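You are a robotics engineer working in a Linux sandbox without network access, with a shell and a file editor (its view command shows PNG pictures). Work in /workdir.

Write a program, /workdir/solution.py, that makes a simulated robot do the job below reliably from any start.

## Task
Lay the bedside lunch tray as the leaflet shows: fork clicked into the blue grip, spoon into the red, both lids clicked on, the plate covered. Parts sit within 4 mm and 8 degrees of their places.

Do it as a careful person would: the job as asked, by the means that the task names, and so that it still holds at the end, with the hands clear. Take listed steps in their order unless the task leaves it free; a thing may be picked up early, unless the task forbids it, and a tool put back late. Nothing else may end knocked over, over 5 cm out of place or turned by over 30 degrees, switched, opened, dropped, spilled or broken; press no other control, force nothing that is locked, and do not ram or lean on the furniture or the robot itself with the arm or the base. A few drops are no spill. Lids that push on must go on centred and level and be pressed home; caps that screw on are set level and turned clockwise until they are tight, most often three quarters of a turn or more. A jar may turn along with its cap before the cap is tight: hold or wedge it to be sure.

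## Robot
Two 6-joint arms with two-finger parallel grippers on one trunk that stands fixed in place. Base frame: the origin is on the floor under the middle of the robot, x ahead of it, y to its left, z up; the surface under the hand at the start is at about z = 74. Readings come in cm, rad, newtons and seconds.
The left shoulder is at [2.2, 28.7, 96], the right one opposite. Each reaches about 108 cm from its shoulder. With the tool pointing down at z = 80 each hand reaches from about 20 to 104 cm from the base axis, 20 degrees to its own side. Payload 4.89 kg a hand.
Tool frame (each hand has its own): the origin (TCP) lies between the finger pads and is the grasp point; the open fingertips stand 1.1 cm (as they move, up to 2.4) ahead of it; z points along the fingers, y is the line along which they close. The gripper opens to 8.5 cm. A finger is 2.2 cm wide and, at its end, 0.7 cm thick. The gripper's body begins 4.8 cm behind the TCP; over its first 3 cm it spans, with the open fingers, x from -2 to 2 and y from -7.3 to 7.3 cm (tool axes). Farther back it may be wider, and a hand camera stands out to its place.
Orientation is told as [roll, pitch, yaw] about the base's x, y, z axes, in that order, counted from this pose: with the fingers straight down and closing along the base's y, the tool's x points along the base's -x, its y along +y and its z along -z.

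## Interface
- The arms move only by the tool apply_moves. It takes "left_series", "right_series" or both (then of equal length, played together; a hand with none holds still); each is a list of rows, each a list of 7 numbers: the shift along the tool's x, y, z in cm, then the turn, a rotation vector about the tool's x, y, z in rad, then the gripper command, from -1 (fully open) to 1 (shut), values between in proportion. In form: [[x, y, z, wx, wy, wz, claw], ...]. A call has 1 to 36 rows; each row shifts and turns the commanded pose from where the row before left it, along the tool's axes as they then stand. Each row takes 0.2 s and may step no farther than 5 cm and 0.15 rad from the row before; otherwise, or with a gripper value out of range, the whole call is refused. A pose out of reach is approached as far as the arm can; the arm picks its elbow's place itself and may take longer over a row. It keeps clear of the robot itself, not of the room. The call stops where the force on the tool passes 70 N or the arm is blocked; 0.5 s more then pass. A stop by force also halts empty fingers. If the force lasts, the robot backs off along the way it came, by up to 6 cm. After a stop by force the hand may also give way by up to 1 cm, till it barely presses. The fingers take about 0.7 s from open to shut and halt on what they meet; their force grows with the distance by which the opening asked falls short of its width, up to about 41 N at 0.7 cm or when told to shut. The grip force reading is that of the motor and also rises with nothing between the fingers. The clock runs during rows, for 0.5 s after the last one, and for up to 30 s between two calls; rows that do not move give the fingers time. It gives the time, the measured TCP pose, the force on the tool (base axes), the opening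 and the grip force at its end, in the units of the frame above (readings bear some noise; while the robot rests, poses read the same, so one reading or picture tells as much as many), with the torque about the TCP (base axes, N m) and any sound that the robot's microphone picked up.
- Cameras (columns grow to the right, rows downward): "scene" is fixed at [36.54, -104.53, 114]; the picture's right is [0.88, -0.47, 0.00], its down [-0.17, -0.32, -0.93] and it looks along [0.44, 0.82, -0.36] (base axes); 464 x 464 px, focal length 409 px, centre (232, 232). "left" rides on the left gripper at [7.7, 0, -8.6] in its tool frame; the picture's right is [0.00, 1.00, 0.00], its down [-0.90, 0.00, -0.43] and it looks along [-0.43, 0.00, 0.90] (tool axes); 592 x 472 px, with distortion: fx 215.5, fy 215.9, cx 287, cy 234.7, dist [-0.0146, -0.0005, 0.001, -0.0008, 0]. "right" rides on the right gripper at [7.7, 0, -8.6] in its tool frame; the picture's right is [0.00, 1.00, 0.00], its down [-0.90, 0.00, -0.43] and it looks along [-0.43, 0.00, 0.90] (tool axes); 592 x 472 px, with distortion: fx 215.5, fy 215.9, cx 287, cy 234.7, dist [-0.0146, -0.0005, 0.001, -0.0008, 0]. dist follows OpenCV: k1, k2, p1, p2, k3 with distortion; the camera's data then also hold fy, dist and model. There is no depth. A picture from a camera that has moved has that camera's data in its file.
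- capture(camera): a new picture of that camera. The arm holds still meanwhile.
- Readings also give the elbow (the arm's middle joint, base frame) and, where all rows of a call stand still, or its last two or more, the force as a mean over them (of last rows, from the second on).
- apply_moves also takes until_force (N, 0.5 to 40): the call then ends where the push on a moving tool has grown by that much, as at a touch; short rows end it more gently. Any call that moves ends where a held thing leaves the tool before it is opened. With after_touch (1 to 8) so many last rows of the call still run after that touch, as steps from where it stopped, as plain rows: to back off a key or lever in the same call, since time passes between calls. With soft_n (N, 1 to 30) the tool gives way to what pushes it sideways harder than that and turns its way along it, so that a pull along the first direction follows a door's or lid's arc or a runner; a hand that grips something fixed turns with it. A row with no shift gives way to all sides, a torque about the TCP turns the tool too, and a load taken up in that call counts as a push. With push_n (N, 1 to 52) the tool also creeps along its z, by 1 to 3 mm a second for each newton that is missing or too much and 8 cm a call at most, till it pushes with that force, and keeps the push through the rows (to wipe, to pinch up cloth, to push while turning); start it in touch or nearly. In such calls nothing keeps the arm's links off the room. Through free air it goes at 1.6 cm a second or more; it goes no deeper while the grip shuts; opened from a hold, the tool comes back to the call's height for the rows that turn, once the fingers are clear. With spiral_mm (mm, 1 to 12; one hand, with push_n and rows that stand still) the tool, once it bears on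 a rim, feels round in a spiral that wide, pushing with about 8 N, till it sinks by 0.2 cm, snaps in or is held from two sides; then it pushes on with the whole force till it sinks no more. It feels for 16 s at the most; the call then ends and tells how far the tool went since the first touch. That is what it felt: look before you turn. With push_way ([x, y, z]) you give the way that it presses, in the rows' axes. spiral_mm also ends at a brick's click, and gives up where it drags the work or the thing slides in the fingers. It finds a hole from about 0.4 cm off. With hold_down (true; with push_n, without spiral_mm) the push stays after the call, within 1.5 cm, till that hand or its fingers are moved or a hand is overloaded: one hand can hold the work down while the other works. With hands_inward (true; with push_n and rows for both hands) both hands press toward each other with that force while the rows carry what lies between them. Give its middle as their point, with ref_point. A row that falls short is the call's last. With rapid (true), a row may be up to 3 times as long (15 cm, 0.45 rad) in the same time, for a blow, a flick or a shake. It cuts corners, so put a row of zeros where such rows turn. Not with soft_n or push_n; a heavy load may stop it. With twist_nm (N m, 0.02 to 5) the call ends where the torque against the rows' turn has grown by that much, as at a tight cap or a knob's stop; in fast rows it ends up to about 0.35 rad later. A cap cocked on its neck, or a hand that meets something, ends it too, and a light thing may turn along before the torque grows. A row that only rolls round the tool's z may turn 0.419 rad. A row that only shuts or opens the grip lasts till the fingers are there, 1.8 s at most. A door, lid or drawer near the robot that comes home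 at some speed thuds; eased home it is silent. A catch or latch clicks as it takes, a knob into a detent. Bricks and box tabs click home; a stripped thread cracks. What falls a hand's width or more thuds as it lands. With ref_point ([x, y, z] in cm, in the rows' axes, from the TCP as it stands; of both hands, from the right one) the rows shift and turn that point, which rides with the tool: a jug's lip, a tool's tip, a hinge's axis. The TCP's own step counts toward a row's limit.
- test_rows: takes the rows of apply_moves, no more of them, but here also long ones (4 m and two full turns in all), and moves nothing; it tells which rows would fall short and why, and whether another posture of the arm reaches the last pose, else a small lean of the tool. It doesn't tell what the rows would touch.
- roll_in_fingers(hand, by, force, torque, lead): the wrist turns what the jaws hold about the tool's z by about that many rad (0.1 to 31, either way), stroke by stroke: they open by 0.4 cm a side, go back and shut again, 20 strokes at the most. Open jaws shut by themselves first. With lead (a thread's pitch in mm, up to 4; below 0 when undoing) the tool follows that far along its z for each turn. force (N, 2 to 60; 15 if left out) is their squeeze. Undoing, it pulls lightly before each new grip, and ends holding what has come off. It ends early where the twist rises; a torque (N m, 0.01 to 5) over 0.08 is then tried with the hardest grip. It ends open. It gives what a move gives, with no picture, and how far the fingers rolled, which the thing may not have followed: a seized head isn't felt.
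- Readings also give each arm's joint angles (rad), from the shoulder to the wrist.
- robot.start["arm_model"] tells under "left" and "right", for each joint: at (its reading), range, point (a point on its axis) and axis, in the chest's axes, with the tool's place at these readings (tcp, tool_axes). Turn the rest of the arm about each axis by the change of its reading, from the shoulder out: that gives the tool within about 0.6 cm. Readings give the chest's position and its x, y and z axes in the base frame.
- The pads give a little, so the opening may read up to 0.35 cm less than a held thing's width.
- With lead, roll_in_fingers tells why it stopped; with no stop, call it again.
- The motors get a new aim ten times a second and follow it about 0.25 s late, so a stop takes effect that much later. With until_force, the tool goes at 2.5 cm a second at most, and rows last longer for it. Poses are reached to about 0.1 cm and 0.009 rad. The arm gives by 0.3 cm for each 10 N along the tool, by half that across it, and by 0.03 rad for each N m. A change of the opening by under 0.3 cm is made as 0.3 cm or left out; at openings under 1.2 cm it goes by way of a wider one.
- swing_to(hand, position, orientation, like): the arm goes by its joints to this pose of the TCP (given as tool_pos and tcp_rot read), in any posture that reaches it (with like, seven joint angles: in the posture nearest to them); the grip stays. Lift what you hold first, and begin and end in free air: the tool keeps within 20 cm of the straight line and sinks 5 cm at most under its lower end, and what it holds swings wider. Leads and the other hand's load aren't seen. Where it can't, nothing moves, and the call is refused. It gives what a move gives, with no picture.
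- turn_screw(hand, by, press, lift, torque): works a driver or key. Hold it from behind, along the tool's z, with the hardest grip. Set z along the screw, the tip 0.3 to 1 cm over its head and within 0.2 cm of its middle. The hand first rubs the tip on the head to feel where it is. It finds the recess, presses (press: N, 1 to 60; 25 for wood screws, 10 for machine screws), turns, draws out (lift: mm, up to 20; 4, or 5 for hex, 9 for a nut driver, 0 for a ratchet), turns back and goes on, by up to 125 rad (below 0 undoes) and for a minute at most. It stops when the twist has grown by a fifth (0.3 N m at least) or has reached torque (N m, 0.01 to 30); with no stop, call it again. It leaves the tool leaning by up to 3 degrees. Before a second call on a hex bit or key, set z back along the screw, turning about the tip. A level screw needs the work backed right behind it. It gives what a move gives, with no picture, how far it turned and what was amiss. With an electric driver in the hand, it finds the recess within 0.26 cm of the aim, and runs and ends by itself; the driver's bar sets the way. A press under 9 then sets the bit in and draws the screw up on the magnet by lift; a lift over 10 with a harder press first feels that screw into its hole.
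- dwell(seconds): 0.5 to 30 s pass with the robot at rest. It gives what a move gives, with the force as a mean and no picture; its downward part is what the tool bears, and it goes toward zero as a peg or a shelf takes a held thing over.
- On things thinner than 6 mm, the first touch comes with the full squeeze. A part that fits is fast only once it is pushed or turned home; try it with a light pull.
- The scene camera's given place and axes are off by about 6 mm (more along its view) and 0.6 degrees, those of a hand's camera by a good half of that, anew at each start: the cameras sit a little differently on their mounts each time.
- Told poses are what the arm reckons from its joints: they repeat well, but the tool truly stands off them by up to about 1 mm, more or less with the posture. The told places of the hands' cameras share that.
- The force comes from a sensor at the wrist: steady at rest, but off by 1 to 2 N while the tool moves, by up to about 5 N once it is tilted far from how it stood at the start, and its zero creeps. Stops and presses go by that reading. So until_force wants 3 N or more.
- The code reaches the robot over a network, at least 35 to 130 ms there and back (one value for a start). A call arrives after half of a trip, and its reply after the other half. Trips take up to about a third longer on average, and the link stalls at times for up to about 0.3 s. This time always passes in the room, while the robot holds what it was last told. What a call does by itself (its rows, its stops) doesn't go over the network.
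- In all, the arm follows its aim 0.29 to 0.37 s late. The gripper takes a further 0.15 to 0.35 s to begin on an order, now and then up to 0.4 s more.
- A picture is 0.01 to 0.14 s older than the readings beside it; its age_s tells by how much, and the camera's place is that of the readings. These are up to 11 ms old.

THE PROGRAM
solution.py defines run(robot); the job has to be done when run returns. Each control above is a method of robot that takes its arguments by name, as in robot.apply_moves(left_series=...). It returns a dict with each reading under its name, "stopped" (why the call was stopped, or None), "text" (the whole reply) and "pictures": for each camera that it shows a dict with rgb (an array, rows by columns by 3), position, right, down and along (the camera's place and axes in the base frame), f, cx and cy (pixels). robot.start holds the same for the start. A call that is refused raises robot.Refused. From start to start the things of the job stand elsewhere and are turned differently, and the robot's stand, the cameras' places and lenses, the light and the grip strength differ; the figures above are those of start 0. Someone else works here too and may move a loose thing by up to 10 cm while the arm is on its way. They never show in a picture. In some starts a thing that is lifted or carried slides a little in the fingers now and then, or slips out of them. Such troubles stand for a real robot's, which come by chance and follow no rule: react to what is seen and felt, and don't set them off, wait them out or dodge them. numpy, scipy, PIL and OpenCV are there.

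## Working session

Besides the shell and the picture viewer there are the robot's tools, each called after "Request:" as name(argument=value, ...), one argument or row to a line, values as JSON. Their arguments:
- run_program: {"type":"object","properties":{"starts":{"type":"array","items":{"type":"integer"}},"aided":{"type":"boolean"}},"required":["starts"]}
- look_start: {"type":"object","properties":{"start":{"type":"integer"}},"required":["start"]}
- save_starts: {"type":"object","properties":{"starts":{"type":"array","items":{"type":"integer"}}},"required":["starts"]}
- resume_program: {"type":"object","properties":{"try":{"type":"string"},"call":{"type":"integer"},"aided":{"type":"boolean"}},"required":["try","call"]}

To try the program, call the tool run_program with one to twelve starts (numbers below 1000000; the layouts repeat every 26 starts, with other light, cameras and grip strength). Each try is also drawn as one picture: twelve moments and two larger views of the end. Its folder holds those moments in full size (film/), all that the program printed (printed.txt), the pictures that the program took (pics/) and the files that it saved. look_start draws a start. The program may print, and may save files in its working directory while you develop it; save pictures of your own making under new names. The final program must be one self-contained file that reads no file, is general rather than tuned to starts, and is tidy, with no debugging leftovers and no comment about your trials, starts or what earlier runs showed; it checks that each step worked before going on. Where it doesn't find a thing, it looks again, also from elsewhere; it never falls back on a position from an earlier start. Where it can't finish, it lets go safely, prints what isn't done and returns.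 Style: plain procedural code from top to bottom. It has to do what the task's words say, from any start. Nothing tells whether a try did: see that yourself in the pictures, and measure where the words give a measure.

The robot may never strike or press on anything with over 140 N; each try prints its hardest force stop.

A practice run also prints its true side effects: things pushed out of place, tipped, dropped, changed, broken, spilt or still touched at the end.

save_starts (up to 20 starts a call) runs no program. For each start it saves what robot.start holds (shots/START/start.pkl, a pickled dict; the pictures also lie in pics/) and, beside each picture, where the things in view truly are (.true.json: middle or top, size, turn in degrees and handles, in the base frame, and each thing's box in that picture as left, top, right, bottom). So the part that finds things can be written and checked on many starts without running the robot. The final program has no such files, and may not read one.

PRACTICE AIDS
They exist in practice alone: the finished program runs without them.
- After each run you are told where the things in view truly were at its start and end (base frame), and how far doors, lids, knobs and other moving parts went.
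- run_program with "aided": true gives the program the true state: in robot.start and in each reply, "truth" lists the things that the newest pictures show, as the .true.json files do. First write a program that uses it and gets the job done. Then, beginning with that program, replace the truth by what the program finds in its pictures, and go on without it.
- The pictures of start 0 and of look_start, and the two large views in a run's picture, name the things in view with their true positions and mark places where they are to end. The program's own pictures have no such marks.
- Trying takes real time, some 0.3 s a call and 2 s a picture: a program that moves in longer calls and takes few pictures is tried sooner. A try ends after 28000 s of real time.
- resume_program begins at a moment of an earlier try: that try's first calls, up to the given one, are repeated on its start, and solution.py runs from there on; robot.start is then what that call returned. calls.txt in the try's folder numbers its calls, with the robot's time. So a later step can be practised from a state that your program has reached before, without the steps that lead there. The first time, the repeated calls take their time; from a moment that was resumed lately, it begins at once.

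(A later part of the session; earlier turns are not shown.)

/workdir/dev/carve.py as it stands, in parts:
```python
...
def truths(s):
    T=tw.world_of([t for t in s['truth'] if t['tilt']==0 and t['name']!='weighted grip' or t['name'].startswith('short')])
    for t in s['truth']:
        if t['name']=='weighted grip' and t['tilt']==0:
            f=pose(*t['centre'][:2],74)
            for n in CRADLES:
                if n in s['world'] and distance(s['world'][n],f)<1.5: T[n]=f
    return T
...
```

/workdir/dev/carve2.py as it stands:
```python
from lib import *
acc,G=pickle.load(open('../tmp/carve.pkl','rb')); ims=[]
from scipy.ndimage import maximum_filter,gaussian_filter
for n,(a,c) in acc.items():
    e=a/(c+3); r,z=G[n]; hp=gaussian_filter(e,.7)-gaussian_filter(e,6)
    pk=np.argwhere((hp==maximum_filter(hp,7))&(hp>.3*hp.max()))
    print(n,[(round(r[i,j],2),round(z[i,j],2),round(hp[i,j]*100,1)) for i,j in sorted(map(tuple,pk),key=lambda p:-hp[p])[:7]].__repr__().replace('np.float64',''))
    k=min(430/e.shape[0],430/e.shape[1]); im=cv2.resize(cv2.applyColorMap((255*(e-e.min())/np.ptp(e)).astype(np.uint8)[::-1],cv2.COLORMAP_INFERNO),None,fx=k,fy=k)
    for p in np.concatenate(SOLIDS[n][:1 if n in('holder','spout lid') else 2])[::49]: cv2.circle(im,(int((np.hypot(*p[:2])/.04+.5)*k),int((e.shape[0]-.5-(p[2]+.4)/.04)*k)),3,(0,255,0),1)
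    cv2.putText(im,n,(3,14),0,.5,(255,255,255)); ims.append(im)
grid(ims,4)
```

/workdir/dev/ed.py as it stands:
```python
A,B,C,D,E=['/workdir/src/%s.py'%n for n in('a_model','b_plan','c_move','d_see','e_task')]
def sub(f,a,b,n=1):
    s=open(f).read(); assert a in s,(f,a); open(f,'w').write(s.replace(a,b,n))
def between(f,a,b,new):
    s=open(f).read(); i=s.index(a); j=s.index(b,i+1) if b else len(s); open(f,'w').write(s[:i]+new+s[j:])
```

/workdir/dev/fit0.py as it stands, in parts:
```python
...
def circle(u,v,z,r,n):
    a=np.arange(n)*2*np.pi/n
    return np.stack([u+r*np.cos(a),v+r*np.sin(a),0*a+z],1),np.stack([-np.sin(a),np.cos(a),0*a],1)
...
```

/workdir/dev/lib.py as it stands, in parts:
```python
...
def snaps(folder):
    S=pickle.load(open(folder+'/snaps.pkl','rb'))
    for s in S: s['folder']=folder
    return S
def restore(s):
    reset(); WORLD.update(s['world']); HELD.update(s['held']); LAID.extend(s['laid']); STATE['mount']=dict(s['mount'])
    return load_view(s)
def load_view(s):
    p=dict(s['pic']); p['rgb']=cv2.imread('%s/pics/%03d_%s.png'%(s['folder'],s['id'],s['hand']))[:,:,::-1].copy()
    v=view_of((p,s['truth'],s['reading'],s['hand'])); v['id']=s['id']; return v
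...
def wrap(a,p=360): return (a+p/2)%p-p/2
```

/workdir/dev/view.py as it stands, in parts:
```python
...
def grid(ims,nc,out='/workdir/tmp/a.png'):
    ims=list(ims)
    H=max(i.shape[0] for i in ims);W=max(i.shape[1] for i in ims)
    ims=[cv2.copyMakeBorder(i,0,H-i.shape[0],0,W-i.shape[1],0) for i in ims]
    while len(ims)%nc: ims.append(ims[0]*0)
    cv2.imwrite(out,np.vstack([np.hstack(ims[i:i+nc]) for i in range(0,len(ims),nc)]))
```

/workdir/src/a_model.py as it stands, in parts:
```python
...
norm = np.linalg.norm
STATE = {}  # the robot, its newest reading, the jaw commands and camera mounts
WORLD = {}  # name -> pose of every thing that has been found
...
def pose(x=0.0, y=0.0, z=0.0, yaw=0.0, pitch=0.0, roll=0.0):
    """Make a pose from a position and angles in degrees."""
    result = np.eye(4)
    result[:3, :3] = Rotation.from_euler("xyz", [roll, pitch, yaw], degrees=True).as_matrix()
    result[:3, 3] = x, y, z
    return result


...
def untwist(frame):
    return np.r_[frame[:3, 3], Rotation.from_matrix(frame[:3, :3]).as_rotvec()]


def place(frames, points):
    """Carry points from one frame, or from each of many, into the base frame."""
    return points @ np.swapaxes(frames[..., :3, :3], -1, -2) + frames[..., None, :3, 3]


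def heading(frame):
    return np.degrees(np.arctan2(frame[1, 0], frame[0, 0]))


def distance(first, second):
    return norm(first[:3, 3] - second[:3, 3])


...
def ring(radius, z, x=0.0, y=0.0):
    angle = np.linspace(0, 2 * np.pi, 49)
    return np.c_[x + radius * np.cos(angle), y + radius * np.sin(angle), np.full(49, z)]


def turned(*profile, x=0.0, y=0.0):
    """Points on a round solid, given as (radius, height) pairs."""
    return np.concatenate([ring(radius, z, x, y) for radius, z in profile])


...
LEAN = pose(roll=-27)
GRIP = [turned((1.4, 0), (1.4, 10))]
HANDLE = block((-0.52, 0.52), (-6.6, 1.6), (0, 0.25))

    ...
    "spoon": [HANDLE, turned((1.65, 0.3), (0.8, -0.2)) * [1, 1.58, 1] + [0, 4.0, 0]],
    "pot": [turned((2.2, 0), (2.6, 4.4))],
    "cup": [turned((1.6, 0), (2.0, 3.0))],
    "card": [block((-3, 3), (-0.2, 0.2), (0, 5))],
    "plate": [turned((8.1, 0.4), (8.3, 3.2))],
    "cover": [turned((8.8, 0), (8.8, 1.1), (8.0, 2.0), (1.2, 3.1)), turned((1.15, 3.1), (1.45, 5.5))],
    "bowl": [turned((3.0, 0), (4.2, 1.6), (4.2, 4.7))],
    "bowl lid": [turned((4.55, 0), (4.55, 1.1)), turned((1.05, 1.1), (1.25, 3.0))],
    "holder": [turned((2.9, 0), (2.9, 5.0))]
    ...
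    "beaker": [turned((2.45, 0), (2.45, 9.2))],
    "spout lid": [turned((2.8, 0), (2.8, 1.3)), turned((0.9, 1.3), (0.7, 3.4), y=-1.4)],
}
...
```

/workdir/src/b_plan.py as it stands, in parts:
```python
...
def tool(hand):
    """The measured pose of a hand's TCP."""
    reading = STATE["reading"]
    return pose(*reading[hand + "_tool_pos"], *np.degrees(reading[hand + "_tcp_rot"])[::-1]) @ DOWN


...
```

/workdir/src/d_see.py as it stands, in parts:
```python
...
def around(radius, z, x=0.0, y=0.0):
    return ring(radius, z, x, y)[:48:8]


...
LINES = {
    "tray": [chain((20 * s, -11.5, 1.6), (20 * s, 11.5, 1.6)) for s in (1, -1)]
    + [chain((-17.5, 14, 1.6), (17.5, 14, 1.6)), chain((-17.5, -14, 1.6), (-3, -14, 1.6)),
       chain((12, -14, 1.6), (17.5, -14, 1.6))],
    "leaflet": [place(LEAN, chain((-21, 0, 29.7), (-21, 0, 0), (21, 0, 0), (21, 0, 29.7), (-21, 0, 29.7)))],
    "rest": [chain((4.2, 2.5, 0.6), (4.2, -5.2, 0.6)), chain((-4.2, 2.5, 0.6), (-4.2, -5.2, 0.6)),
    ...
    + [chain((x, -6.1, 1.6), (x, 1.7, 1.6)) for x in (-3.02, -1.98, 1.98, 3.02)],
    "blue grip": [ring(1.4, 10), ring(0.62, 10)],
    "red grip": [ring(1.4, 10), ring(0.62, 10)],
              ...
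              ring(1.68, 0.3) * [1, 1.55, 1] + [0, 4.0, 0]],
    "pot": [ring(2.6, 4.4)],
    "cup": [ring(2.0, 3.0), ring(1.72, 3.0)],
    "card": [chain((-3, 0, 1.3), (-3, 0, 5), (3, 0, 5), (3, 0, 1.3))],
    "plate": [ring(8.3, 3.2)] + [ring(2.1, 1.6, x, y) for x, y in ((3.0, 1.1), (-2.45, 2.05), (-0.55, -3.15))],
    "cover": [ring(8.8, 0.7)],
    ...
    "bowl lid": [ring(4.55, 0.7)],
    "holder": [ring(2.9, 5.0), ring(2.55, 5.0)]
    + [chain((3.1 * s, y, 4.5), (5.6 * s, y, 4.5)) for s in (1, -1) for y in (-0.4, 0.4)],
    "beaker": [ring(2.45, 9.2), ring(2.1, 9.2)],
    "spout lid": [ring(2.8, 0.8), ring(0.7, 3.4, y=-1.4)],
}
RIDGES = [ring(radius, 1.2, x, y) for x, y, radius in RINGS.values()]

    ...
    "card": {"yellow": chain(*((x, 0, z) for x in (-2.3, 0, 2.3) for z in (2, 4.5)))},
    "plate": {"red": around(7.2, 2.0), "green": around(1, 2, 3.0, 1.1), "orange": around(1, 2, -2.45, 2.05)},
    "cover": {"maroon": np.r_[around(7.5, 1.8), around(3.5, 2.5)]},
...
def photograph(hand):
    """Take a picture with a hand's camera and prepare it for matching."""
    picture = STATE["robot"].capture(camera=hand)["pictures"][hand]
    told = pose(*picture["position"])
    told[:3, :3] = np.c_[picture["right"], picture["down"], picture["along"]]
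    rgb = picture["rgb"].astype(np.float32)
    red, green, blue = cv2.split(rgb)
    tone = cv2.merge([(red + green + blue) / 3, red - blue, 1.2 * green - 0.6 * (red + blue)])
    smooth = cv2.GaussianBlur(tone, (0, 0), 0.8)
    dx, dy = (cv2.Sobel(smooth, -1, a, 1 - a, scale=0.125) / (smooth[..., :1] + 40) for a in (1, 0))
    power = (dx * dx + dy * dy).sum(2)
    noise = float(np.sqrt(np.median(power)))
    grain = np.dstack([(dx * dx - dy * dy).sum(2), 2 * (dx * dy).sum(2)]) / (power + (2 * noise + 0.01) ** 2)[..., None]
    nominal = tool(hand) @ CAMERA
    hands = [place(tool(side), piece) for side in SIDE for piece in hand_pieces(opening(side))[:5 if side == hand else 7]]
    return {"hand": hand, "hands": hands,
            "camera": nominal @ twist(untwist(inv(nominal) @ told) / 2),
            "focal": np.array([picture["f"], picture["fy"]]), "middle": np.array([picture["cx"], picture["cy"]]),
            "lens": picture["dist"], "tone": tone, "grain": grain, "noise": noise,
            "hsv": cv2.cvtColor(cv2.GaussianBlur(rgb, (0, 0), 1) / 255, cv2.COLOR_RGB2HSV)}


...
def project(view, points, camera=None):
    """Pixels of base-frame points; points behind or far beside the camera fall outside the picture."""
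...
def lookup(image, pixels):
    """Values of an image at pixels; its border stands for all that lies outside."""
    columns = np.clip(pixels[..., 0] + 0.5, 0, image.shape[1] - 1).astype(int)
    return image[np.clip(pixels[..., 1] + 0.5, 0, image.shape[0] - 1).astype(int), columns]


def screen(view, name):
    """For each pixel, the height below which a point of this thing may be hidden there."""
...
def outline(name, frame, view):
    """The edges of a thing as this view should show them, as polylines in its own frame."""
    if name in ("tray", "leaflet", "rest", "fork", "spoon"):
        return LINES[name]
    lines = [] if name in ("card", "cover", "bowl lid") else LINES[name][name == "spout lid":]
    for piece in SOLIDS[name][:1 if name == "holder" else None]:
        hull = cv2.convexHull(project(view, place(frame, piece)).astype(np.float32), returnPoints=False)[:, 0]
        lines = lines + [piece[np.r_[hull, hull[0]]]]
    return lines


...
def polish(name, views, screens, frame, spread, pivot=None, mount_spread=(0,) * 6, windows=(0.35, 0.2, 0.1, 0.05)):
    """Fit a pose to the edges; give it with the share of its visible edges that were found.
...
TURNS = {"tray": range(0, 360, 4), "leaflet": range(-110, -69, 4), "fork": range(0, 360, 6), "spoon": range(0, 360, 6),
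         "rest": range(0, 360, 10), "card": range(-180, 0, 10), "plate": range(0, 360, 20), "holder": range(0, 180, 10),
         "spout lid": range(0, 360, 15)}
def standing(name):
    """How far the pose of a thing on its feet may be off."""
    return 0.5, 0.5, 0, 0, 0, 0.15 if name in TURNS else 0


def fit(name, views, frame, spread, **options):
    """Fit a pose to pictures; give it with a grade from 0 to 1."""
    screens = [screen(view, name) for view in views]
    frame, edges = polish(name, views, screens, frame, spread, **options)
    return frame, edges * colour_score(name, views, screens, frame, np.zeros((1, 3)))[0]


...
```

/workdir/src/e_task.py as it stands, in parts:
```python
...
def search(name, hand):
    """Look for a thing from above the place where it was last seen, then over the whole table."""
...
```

View /workdir/tmp/a.png

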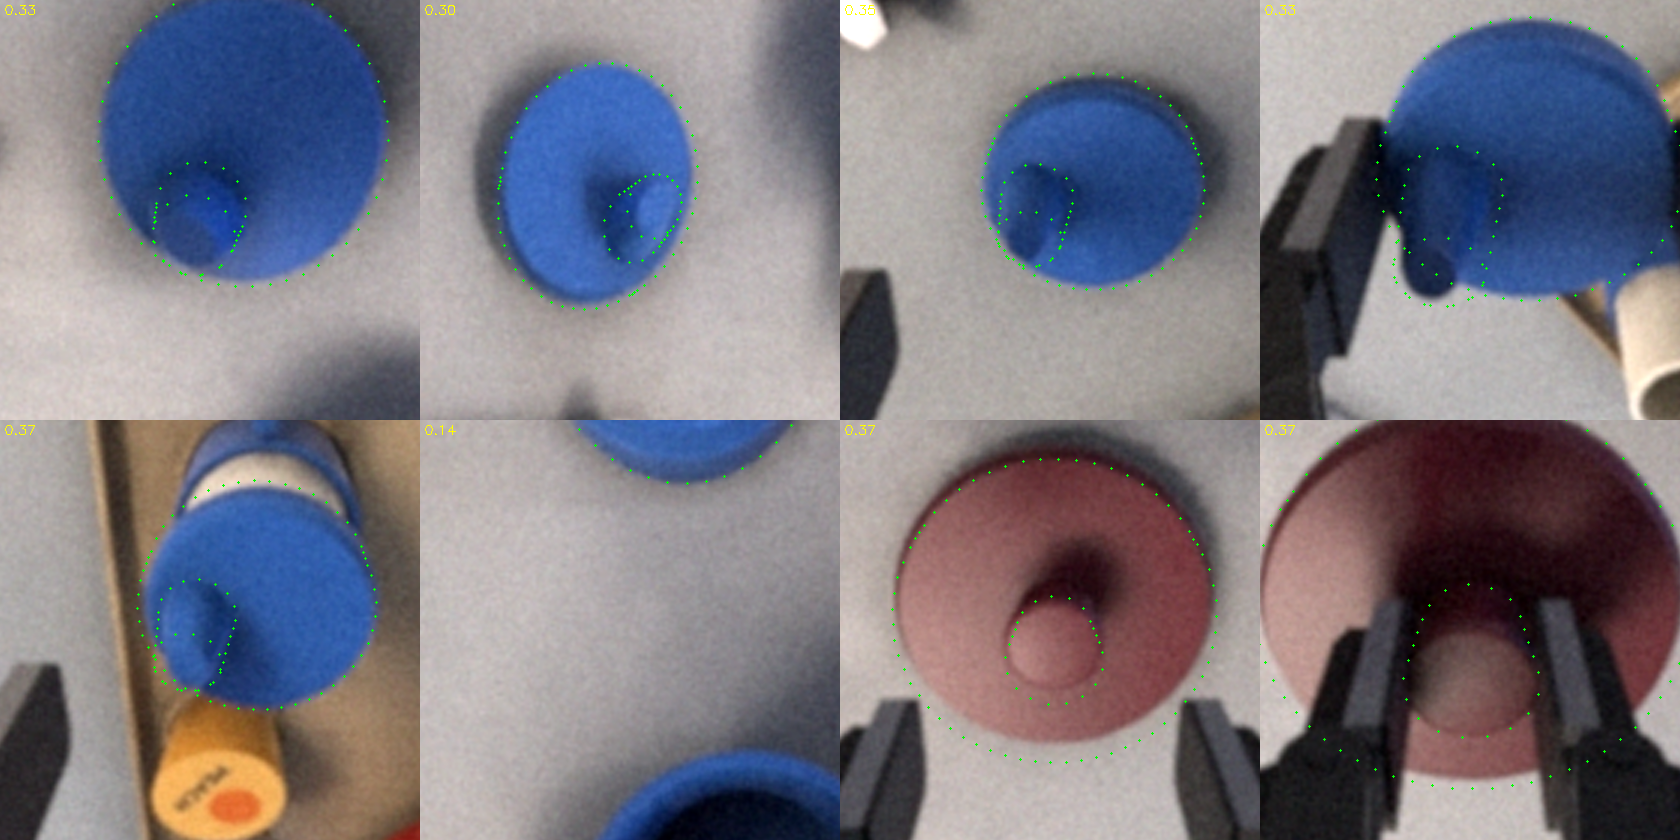

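```bash
cd /workdir; ls runs/020_start0/pics | grep png | tr '\n' ' '; ls runs/020_start0/pics | wc -l; grep -c photo runs/020_start0/log.txt; du -sh runs/020_start0; df -h . | tail -1; grep photo runs/020_start0/log.txt | awk '{print $3}' | tr '\n' ' '; sed -n 50,60p runs/020_start0/calls.txt; ls runs/020_start0/film
```

```text
000_left.png 000_right.png 000_scene.png 003_left.png 006_left.png 008_left.png 010_left.png 014_right.png 016_right.png 019_right.png 021_right.png 025_left.png 027_left.png 030_left.png 032_left.png 036_right.png 038_right.png 041_right.png 043_right.png 046_right.png 048_right.png 051_right.png 054_right.png 058_left.png 060_left.png 063_left.png 066_left.png 071_right.png 077_right.png 079_right.png 081_right.png 084_right.png 094_right.png 099_right.png 106_right.png 108_right.png 110_right.png 113_right.png 118_right.png 120_right.png 122_right.png 128_right.png 130_right.png 132_right.png 137_right.png 140_right.png 145_right.png 150_right.png 155_right.png 158_right.png 160_right.png 162_right.png 167_left.png 171_left.png 172_right.png 176_right.png 177_left.png 192_right.png 200_right.png 205_right.png 210_right.png 217_right.png 219_right.png 221_right.png 225_right.png 230_right.png 232_right.png 237_right.png 242_left.png 247_left.png 254_left.png 256_left.png 258_left.png 260_left.png 265_left.png 267_left.png 273_left.png 277_left.png 282_left.png 285_left.png 287_left.png 289_left.png 291_left.png 296_left.png 298_left.png 304_left.png 308_left.png 313_left.png 319_left.png 322_left.png 324_left.png 333_right.png 336_right.png 343_right.png 345_right.png 347_right.png 349_right.png 354_right.png 356_right.png 362_right.png 366_right.png 371_right.png 374_right.png 376_right.png 378_right.png 381_right.png 386_right.png 388_right.png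 393_right.png 396_right.png 412_right.png 416_right.png 418_right.png 424_right.png 426_right.png 428_right.png 430_right.png 433_right.png 435_right.png 440_right.png 444_right.png 449_right.png 455_right.png 458_right.png 460_right.png 462_right.png 467_right.png 469_right.png 474_right.png 478_right.png 481_right.png 483_right.png 485_right.png 487_right.png 489_right.png 270
132
60M	runs/020_start0
/dev/vda        252G  2.3G   79G   3% /
3 5 7 9 12 14 16 18 21 23 25 27 30 32 34 36 38 40 42 44 47 49 51 53 57 62 64 66 68 76 81 87 89 91 93 98 100 102 107 109 111 116 118 123 127 132 134 136 138 142 146 147 151 152 166 173 177 182 188 190 192 195 200 202 207 211 216 222 224 226 228 233 235 240 244 249 251 253 255 257 262 264 269 273 278 284 286 288 297 300 306 308 310 312 317 319 324 328 333 336 338 340 342 347 349 354 357 372 376 378 384 386 388 390 392 394 399 403 408 414 416 418 420 425 427 432 436 438 440 442 444 446 50 121.6 s apply_moves
51 121.7 s capture
52 129.8 s apply_moves
53 130.0 s capture
54 136.2 s apply_moves
55 138.7 s apply_moves
56 144.2 s apply_moves
57 144.3 s capture
58 145.6 s apply_moves
59 146.8 s apply_moves
60 148.0 s apply_moves
00_0s.png
01_59s.png
02_88s.png
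03_122s.png
04_156s.png
05_201s.png
06_251s.png
07_314s.png
08_387s.png
09_478s.png
10_591s.png
11_705s.png
```

```bash
cd /workdir/dev; python - <<'E'
from ed import *
L='/workdir/dev/lib.py'
sub(L,"    for s in S: s['folder']=folder\n","    files=sorted((f for f in glob.glob(folder+'/pics/*.png') if not f.split('/')[-1].startswith('000_')),key=lambda f:int(f.split('/')[-1].split('_')[0]))\n    for s,f in zip(S,files[len(files)-len(S):] if len(files)>len(S) else files): s['file']=f; s['folder']=folder\n")
sub(L,"cv2.imread('%s/pics/%03d_%s.png'%(s['folder'],s['id'],s['hand']))","cv2.imread(s['file'])")
E
time python carve.py ../runs/020_start0 ../runs/020_start1 ../runs/020_start4;python carve2.py
```

```text
blue grip [((0.08), (10.08), (12.1)), ((1.28), (9.92), (9.7)), ((1.4), (0.2), (4.9)), ((1.36), (4.88), (3.7))]
pot [((2.6), (4.44), (10.0)), ((0.0), (3.0), (4.8)), ((2.52), (0.68), (3.8)), ((0.0), (3.56), (3.2))]
cup [((1.64), (3.08), (8.6)), ((2.04), (3.08), (7.7)), ((1.8), (3.32), (7.4)), ((0.0), (1.56), (5.9)), ((0.28), (1.28), (3.5)), ((1.8), (0.52), (3.5)), ((0.28), (1.72), (3.1))]
plate [((7.8), (3.2), (8.2)), ((8.24), (3.12), (7.3)), ((0.04), (2.8), (2.9)), ((0.0), (-0.08), (2.9)), ((8.24), (1.0), (2.7))]
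cover [((8.08), (2.0), (6.4)), ((8.96), (0.08), (5.0)), ((1.36), (5.36), (4.2)), ((8.92), (0.6), (3.6)), ((0.28), (1.44), (3.0)), ((1.28), (2.88), (2.6)), ((0.0), (1.44), (2.3))]
bowl [((4.2), (2.04), (8.1)), ((4.04), (4.24), (4.5)), ((3.48), (3.16), (3.6)), ((4.28), (5.12), (3.3)), ((4.36), (3.84), (3.1)), ((3.76), (2.68), (3.1))]
bowl lid [((4.28), (1.08), (6.6)), ((1.24), (2.92), (6.1)), ((4.56), (0.68), (5.2)), ((4.56), (0.16), (5.0)), ((1.12), (1.12), (2.7)), ((0.08), (-0.16), (2.7)), ((0.0), (2.32), (2.3))]
holder [((2.52), (5.0), (6.9)), ((3.0), (0.68), (3.0)), ((2.88), (0.24), (2.9)), ((2.88), (4.92), (2.4))]
beaker [((2.08), (9.12), (11.2)), ((1.96), (8.64), (4.5)), ((2.52), (3.88), (4.0))]
spout lid [((2.6), (1.32), (7.3)), ((2.84), (0.92), (4.2)), ((2.8), (-0.04), (2.8))]
real	1m18.829s
user	1m14.907s
sys	0m1.525s
```

View /workdir/tmp/a.png

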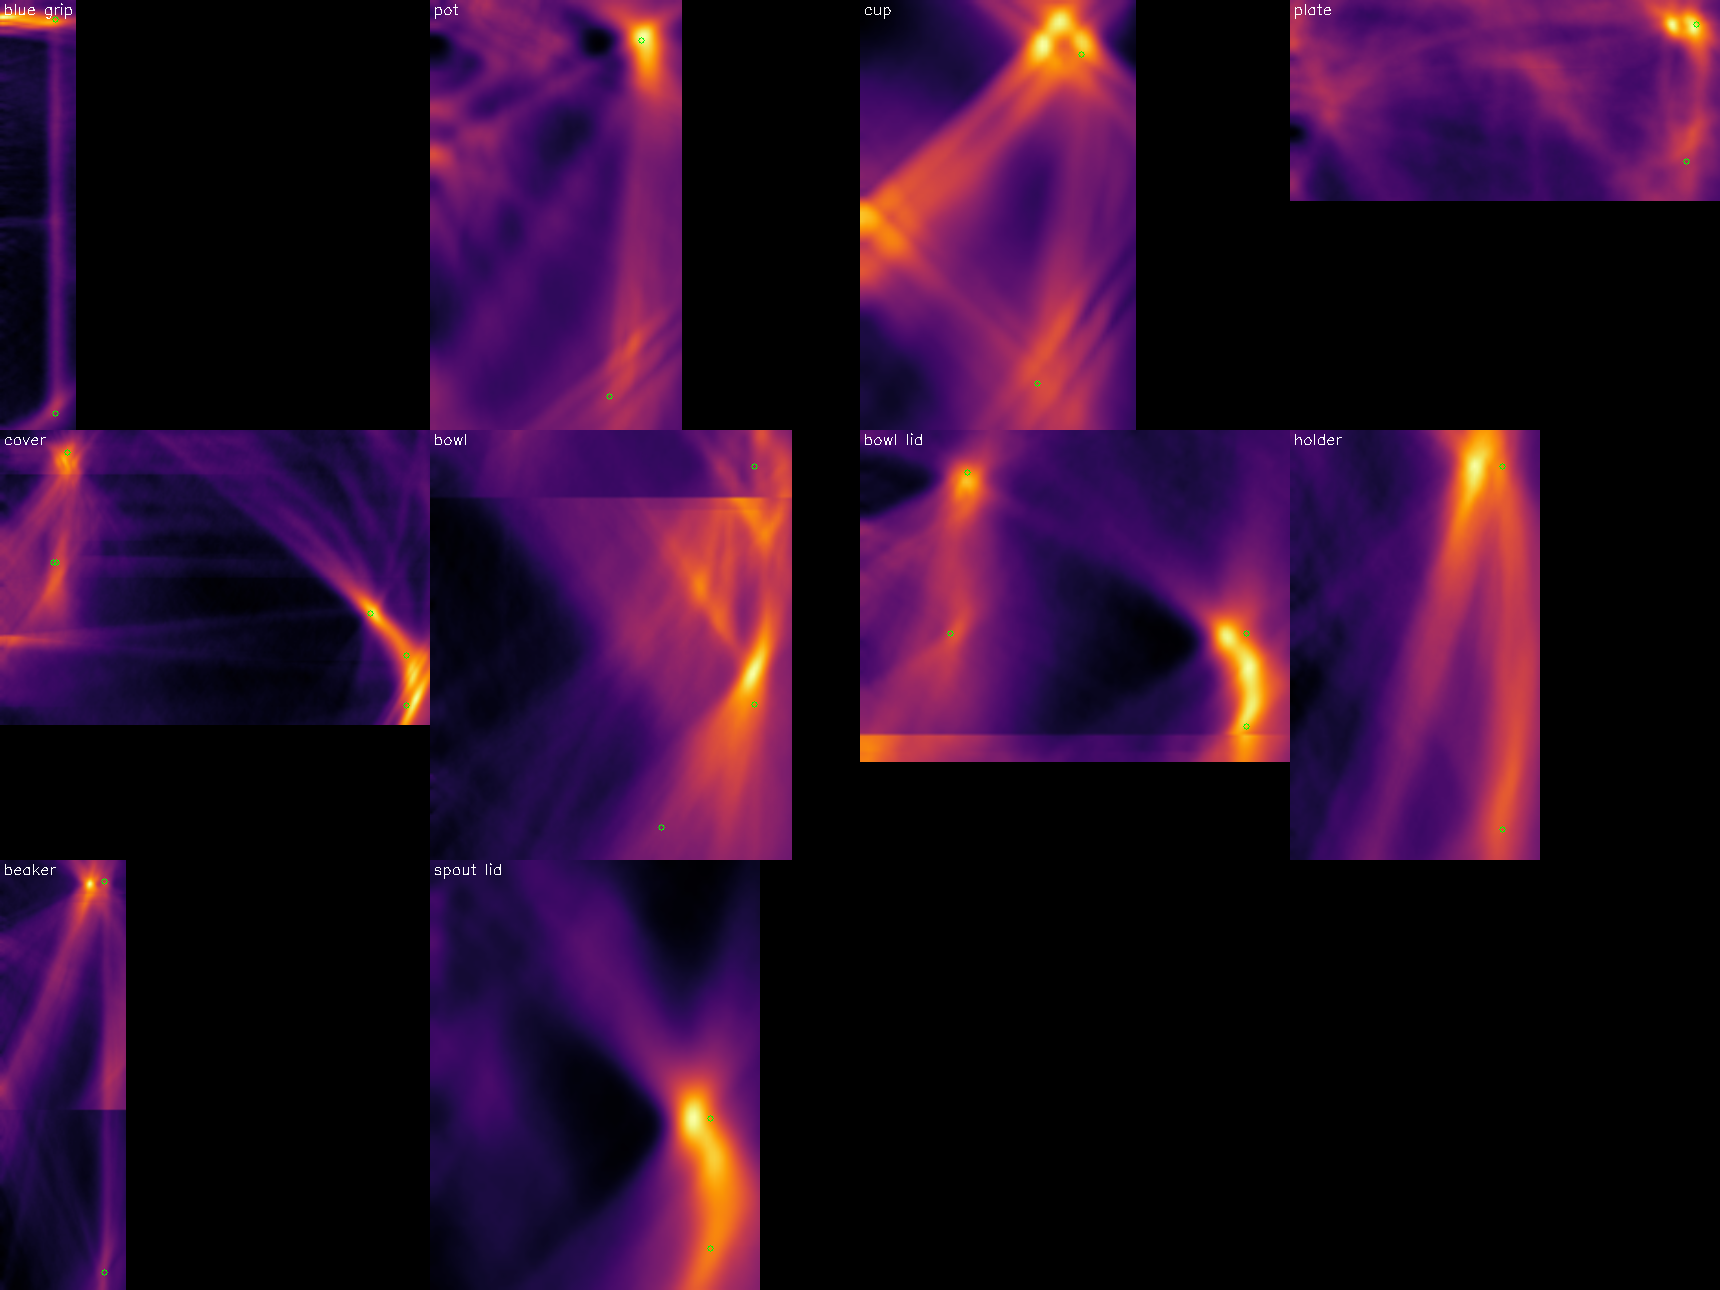

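```bash
cd /workdir/dev; python - <<'E'
from ed import *
sub(A,'GRIP = [turned((1.4, 0), (1.4, 10))]','GRIP = [turned((1.3, 0), (1.4, 0.15), (1.4, 9.8), (1.27, 10))]')
sub(A,'turned((2.2, 0), (2.6, 4.4))','turned((2.33, 0), (2.6, 4.42))')
sub(A,'turned((1.6, 0), (2.0, 3.0))','turned((1.67, 0), (2.0, 3.02))')
sub(A,'turned((8.1, 0.4), (8.3, 3.2))','turned((6.0, 0), (8.25, 0.9), (8.28, 3.17))')
sub(A,'turned((8.8, 0), (8.8, 1.1), (8.0, 2.0), (1.2, 3.1)), turned((1.15, 3.1), (1.45, 5.5))','turned((8.86, 0), (8.86, 0.9), (8.08, 2.0), (1.2, 3.0)), turned((1.2, 3.0), (1.42, 5.4))')
sub(A,'(4.2, 1.6), (4.2, 4.7)','(4.2, 2.0), (4.2, 4.7)')
sub(A,'turned((4.55, 0), (4.55, 1.1)), turned((1.05, 1.1), (1.25, 3.0))','turned((4.56, 0), (4.56, 0.72), (4.28, 1.1)), turned((1.08, 1.1), (1.24, 2.95))')
sub(A,'turned((2.8, 0), (2.8, 1.3))','turned((2.82, 0), (2.82, 0.95), (2.6, 1.32))')
sub(D,'ring(1.4, 10), ring(0.62, 10)','ring(1.27, 10), ring(0.62, 10)',2)
sub(D,'[ring(2.6, 4.4)]','[ring(2.6, 4.42)]')
sub(D,'[ring(2.0, 3.0), ring(1.72, 3.0)]','[ring(2.0, 3.02), ring(1.68, 3.02)]')
sub(D,'[ring(8.3, 3.2)]','[ring(8.28, 3.17), ring(7.82, 3.2)]')
sub(D,'ring(2.55, 5.0)','ring(2.53, 5.0)')
sub(D,'[ring(2.45, 9.2), ring(2.1, 9.2)]','[ring(2.45, 9.17), ring(2.08, 9.17)]')
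E
cat > ortho.py <<'E'
from carve import *
name=sys.argv[1]; R=float(sys.argv[2]); zs=eval(sys.argv[3]); N=320
x,y=np.meshgrid(np.linspace(-R,R,N),np.linspace(R,-R,N)); ims=[]
for d in sys.argv[4:]:
    acc=[[0,0] for z in zs]
    for s in snaps(d):
        n=name
        if 'survey' in s['tag'] and n!='plate': continue
        T=truths(s)
        if n not in T or n in [x for x,_ in s['held'].values()] or (n not in s['world'] or distance(s['world'][n],T[n])>1): continue
        if norm(np.array(s['pic']['position'])-T[n][:3,3])>30 or (n=='plate' and 'cover' in s['laid']): continue
        v=restore(s); hid=screen(v,n)
        for a,z in zip(acc,zs):
            p=place(T[n],np.stack([x,y,x*0+z],-1).reshape(-1,3)); u=project(v,p); fr=(lookup(hid,u)<p[:,2]).reshape(N,N,1)
            a[0]+=cv2.remap(v['rgb'],u.astype(np.float32).reshape(N,N,2),None,cv2.INTER_LINEAR)*fr*1.; a[1]+=fr
    for a,z in zip(acc,zs):
        im=np.clip(a[0]/(a[1]+1e-3)*1.5,0,255).astype(np.uint8)[:,:,::-1].copy()
        for k in range(-int(R),int(R)+1):
            for l in range(-int(R),int(R)+1): cv2.circle(im,(int((k+R)/2/R*(N-1)),int((R-l)/2/R*(N-1))),1+(k==0 and l==0),(255,255,0),-1)
        cv2.putText(im,str(z),(3,14),0,.5,(255,255,255)); ims.append(im)
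grid(ims,len(zs))
E
python ortho.py plate 6.5 "(1.0,1.5,2.0,2.5)" ../runs/020_start0 ../runs/020_start1 ../runs/020_start4; cp ../tmp/a.png ../tmp/b.png;  python ortho.py "spout lid" 3.2 "(1.3,2.3,3.0,3.3)" ../runs/020_start0 ../runs/020_start1 ../runs/020_start4
```

```text
(no output)
```

View /workdir/tmp/b.png

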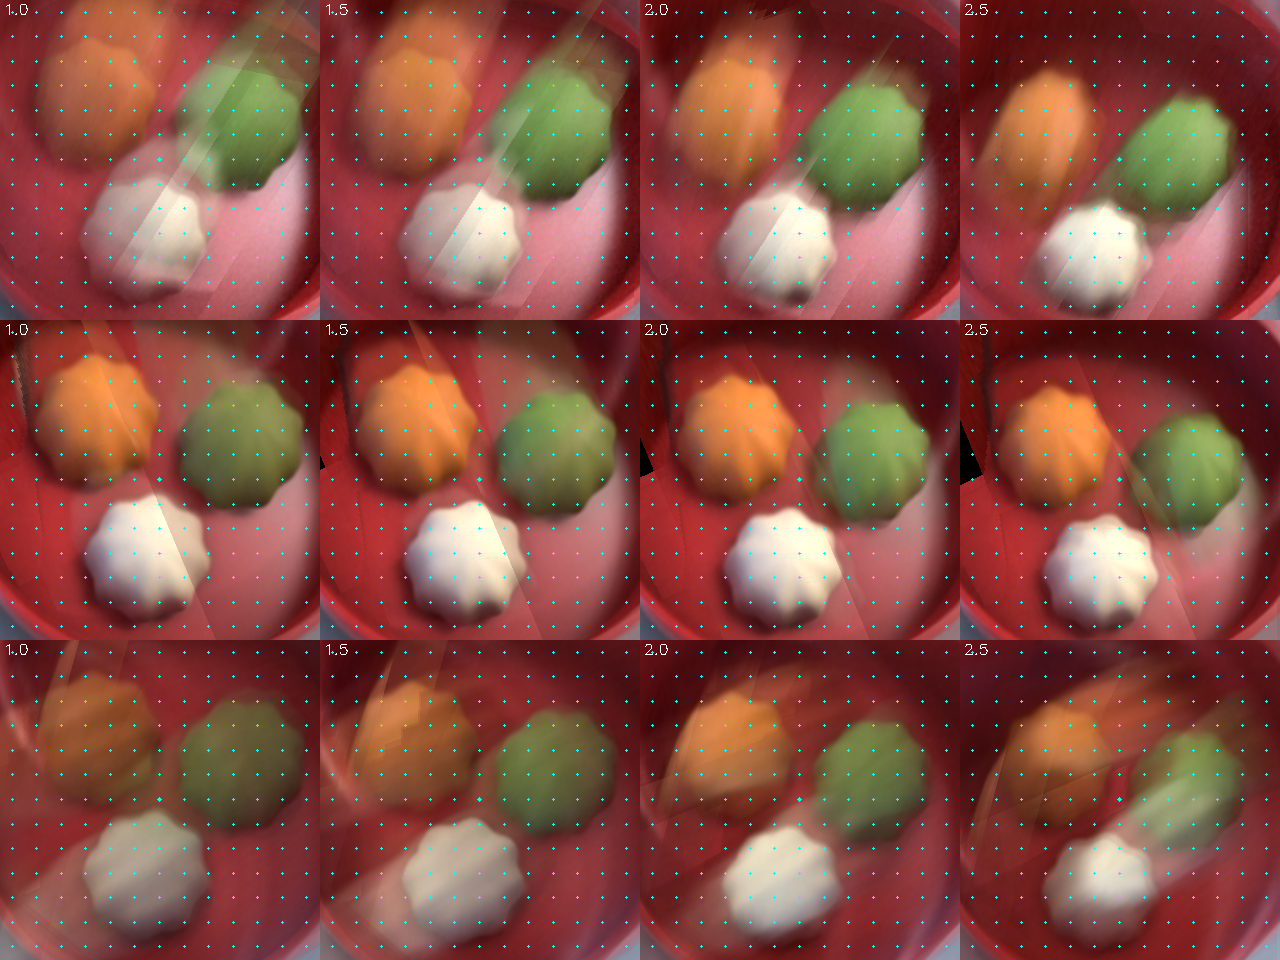

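View /workdir/tmp/a.png

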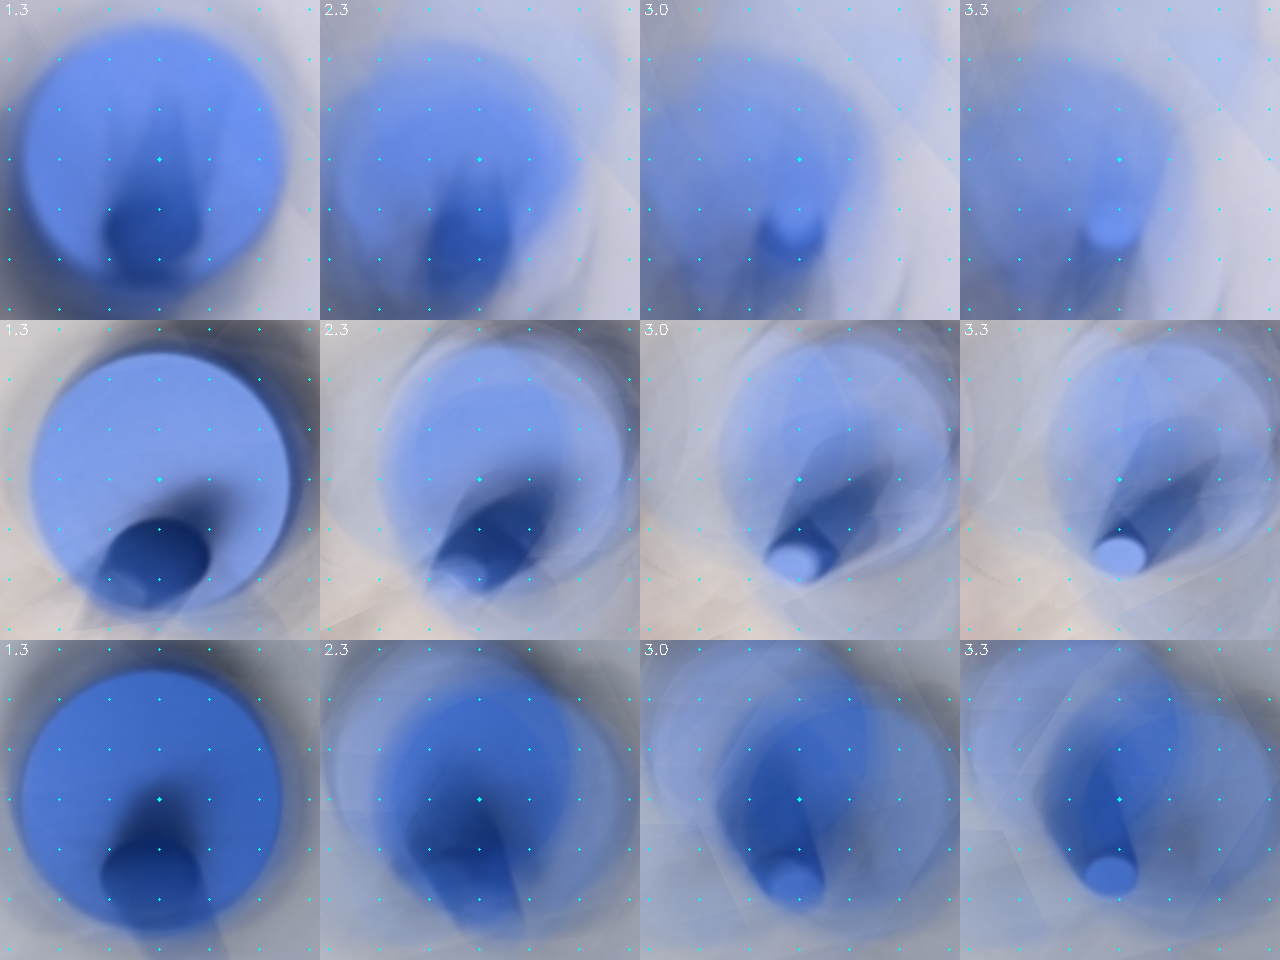

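```bash
cd /workdir/dev; python - <<'E'
from ed import *
sub(A,'''HANDLE = block''','''MOUNDS = (3.2, 1.16), (-2.6, 2.19), (-0.59, -3.35)
HANDLE = block''')
sub(A,'(8.28, 3.17))],','''(8.28, 3.17))]
    + [turned((2.4, 0.7), (2.33, 1.3), (1.85, 2.1), (0.9, 2.75), x=x, y=y) for x, y in MOUNDS],''')
sub(A,'turned((0.9, 1.3), (0.7, 3.4), y=-1.4)]','turned((1.0, 1.3), (0.52, 3.35), y=-2.0) * [1, 0.76, 1]]')
sub(D,'[ring(2.1, 1.6, x, y) for x, y in ((3.0, 1.1), (-2.45, 2.05), (-0.55, -3.15))]','[ring(2.33, 1.3, x, y) for x, y in MOUNDS]')
sub(D,'[ring(2.8, 0.8), ring(0.7, 3.4, y=-1.4)]','[ring(2.8, 0.9), ring(0.52, 3.35, y=-2.0) * [1, 0.76, 1], ring(1.0, 1.3, y=-2.0) * [1, 0.76, 1]]')
sub(D,'around(1, 2, 3.0, 1.1), "orange": around(1, 2, -2.45, 2.05)','around(1, 2, *MOUNDS[0]), "orange": around(1, 2, *MOUNDS[1])')
sub(D,'''    lines = [] if name in ("card", "cover", "bowl lid") else LINES[name][name == "spout lid":]
''','''    lines = LINES[name][RIMS.get(name, slice(None))]
''')
sub(D,'''RIDGES = [''','''# Which of those lines are true edges; the others only stand in for the silhouette in a first search.
RIMS = {"card": slice(0), "cover": slice(0), "bowl lid": slice(0), "plate": slice(2), "spout lid": slice(1, 2)}
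RIDGES = [''')
E
cat > t_err.py <<'E'
from carve import *
import collections
R=collections.defaultdict(list)
for d in sys.argv[1:]:
    for s in snaps(d):
        tag=s['tag'].split('/')[0]; fn,n=tag.split(':')
        if fn not in('take','check_place') or s['held']: continue
        T=truths(s)
        if n not in T or distance(T[n],s['world'][n])>1.5: continue
        v=restore(s); 
        start=T[n]@pose(.15,-.1,0,3 if n in TURNS else 0)
        f,g=fit(n,[v],start,standing(n)); e=(f-T[n])[:3,3]; t=tool(s['hand']); fw=np.cross(t[:3,1],[0,0,1]); 
        R[n,fn].append('%s:%.2f(%.2f %.2f%s)'%(d[-1],g,e@fw,e@t[:3,1],' %.0f°'%wrap(heading(f)-heading(T[n])) if n in TURNS else ''))
for k in sorted(R): print(k[0],k[1][0],*R[k][::1 if k[1]!='take' else 2][:7])
E
python t_err.py ../runs/020_start0 ../runs/020_start1 ../runs/020_start4; grep -E "= fit \(tray" ../runs/020_start[014]/log.txt | cut -d'>' -f3- | awk 'NR%4==1' | tr '\n' ' '
```

```text
beaker c 0:0.65(0.07 0.13) 1:0.33(-0.05 0.02) 4:0.65(0.02 -0.16)
beaker t 0:0.66(0.07 0.10) 0:0.46(0.08 0.10) 1:0.53(-0.09 -0.03) 4:0.61(-0.01 -0.17) 4:0.51(-0.00 -0.16)
blue grip t 0:0.65(0.21 -0.00) 0:0.72(0.36 0.01) 1:0.70(0.00 -0.05) 4:0.71(0.03 -0.18) 4:0.65(0.09 -0.18)
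bowl c 0:0.69(0.06 0.12) 1:0.65(-0.07 -0.02)
bowl t 0:0.66(0.04 0.08) 0:0.40(0.11 0.06) 1:0.60(-0.07 0.05) 4:0.54(0.03 -0.20) 4:0.34(0.03 -0.22)
bowl lid c 1:0.56(-0.14 -0.04)
bowl lid t 0:0.54(0.11 0.12) 0:0.47(0.20 0.16) 1:0.58(-0.02 -0.03) 4:0.58(-0.08 -0.13) 4:0.48(-0.04 -0.12)
card t 1:0.49(-0.01 -0.12 0°) 4:0.43(-0.19 -0.16 6°) 4:0.43(-0.14 -0.20 6°) 4:0.45(-0.13 -0.19 6°) 4:0.42(-0.10 -0.22 6°)
cover c 1:0.56(0.08 -0.06) 4:0.50(0.10 -0.09)
cover t 0:0.57(-0.02 -0.05) 0:0.49(0.03 -0.05) 1:0.54(0.14 -0.11) 4:0.48(0.17 -0.13) 4:0.47(0.23 -0.15)
cup c 0:0.69(-0.13 0.09) 1:0.76(-0.04 0.04) 4:0.73(-0.21 -0.10)
cup t 0:0.70(-0.10 0.02) 0:0.46(-0.10 0.02) 1:0.71(-0.07 0.02) 4:0.70(-0.14 -0.15) 4:0.58(-0.16 -0.14)
fork t 1:0.61(-0.02 0.03 0°) 1:0.61(0.05 0.03 0°) 4:0.54(0.18 -0.09 0°)
holder c 0:0.72(-0.01 -0.04 -0°) 1:0.74(-0.03 0.05 0°) 4:0.70(0.18 -0.05 0°)
holder t 0:0.64(0.06 0.04 -0°) 0:0.38(0.13 0.02 -0°) 1:0.55(-0.08 -0.00 0°) 4:0.61(0.00 -0.21 -0°) 4:0.40(-0.01 -0.20 -0°)
plate c 1:0.61(0.02 -0.06 1°) 4:0.56(-0.06 -0.08 1°)
plate t 0:0.57(-0.00 0.18 1°) 0:0.23(0.03 0.16 -0°) 1:0.54(0.02 0.03 3°) 1:0.53(-0.01 0.04 2°) 4:0.58(0.11 -0.05 1°) 4:0.37(0.13 -0.03 0°)
pot c 0:0.78(-0.06 -0.01) 1:0.74(-0.05 0.04) 4:0.71(-0.08 -0.17)
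pot t 0:0.78(-0.06 0.07) 0:0.66(-0.04 0.09) 1:0.67(-0.10 0.02) 4:0.66(-0.07 -0.15) 4:0.50(-0.06 -0.12)
red grip t 0:0.67(0.25 0.12) 0:0.76(0.36 0.12) 4:0.17(0.23 -0.03) 4:0.27(0.23 -0.04) 4:0.05(0.27 -0.02)
spoon c 0:0.34(0.35 0.08 -3°) 4:0.37(0.29 -0.20 3°)
spoon t 0:0.52(-0.21 0.11 1°) 0:0.51(-0.12 0.10 0°) 4:0.55(-0.00 -0.08 0°)
spout lid c 1:0.53(-0.05 0.05 2°)
spout lid t 0:0.45(-0.01 0.12 1°) 0:0.50(0.09 0.14 0°) 0:0.49(0.09 0.15 -1°) 1:0.53(0.04 0.02 0°) 1:0.50(0.02 0.05 0°) 1:0.37(0.03 0.03 0°) 1:0.47(0.01 0.06 1°)
 (<74.15 -13.46 74.00 | -91.4 0.0 0.0>, 0.73)   (<73.72 -12.99 74.00 | -91.3 0.0 0.0>, 0.53)   (<73.76 -13.07 74.00 | -91.2 0.0 0.0>, 0.46)   (<66.75 1.15 74.00 | -91.0 0.0 0.0>, 0.80)   (<66.43 1.21 74.00 | -91.0 0.0 0.0>, 0.75)   (<66.43 1.23 74.00 | -91.0 0.0 0.0>, 0.72)   (<66.42 1.25 74.00 | -91.0 0.0 0.0>, 0.72)   (<66.48 1.29 74.00 | -91.3 0.0 0.0>, 0.57)   (<66.17 1.23 74.00 | -91.0 0.0 0.0>, 0.64)   (<68.95 -9.95 74.00 | -88.9 0.0 0.0>, 0.76)   (<68.97 -9.93 74.00 | -88.9 0.0 0.0>, 0.69)   (<68.59 -9.92 74.00 | -88.6 0.0 0.0>, 0.50)   (<68.55 -9.89 74.00 | -88.8 0.0 0.0>, 0.46)   (<68.83 -10.01 74.00 | -89.0 0.0 0.0>, 0.35)   (<69.05 -9.87 74.00 | -89.6 0.0 0.0>, 0.58)   (<69.02 -9.85 74.00 | -89.6 0.0 0.0>, 0.57)   (<69.02 -9.68 74.00 | -88.9 0.0 0.0>, 0.12)   (<68.62 -9.71 74.00 | -89.2 0.0 0.0>, 0.45)   (<68.60 -9.72 74.00 | -89.2 0.0 0.0>, 0.51)   (<68.94 -9.62 74.00 | -88.8 0.0 0.0>, 0.41)  
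```

```bash
cd /workdir/dev; cat > t_cal2.py <<'E'
from carve import *
for d in sys.argv[1:]:
    S=snaps(d); V=[];SC=[]
    for s in S:
        v=restore(s); v['tag']=s['tag']
        if 'tray' not in WORLD: WORLD.update(S[18]['world'])
        V.append(v); SC.append(screen(v,'tray'))
    print(d,[(t['centre'],t['yaw']) for s in (S[2],S[-1]) for t in s['truth'] if 'tray' in t['name']])
    tray=S[-1]['world']['tray']; n0=sum('survey' in s['tag'] for s in S); m0=S[n0]['mount']
    print(' run ',*[untwist(m)*[1,1,1,57.3,57.3,57.3] for m in m0.values()],S[n0]['world']['tray'][:2,3],round(heading(S[n0]['world']['tray']),2))
    for lab,idx in(('surv',range(n0)),('all ',range(len(V))),('rest',range(n0,len(V)))):
        STATE['mount']=dict(m0)
        f,q=polish('tray',[V[i] for i in idx],[SC[i] for i in idx],S[n0]['world']['tray'],(2,2,0,0,0,.1),mount_spread=(.5,.5,.5,.01,.01,.01),windows=(.4,.25,.15,.1,.1,.05,.05))
        print(' '+lab,*[untwist(m)*[1,1,1,57.3,57.3,57.3] for m in STATE['mount'].values()],f[:2,3],round(heading(f),2),round(q,2))
E
python t_cal2.py ../runs/020_start0 ../runs/020_start1 > ../tmp/o1 & python t_cal2.py ../runs/020_start4; wait; cat ../tmp/o1
```

```text
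../runs/020_start0 [([73.7, -13.2, 75.5], -92.0), ([73.7, -13.2, 75.5], -92.0)]
 run  [ 0.376  0.415  0.872  0.389  0.383 -0.167] [ 0.206  0.223  0.487  0.686 -0.059  0.092] [ 73.71  -13.119] -91.41
 surv [ 0.375  0.41   0.873  0.389  0.386 -0.163] [ 0.22   0.22   0.486  0.69  -0.063  0.09 ] [ 73.703 -13.112] -91.4 0.66
 all  [ 0.438  0.337  0.928  0.239  0.258 -0.174] [ 0.17   0.115  0.397  0.397 -0.104  0.117] [ 73.765 -13.174] -91.44 0.65
 rest [ 0.504  0.347  0.934  0.298  0.2   -0.126] [ 0.17   0.102  0.39   0.35  -0.093  0.172] [ 73.782 -13.178] -91.51 0.67
../runs/020_start1 [([66.4, 1.2, 75.5], -91.0), ([66.4, 1.2, 75.5], -91.0)]
 run  [ 0.124  0.155  0.268  0.217  0.341 -0.056] [ 0.081  0.166 -0.242 -0.261  0.024  0.089] [66.46   1.215] -91.02
 surv [ 0.125  0.154  0.269  0.218  0.339 -0.058] [ 0.082  0.166 -0.242 -0.261  0.023  0.089] [66.46   1.215] -91.02 0.82
 all  [ 0.157  0.179  0.265  0.281  0.294 -0.071] [ 0.042  0.189 -0.216 -0.206  0.064  0.102] [66.438  1.23 ] -91.04 0.79
 rest [ 0.188  0.202  0.255  0.423  0.245 -0.096] [ 0.075  0.174 -0.228 -0.253  0.005  0.067] [66.421  1.24 ] -91.02 0.79bash:  3940 Killed                     python t_cal2.py ../runs/020_start4
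```

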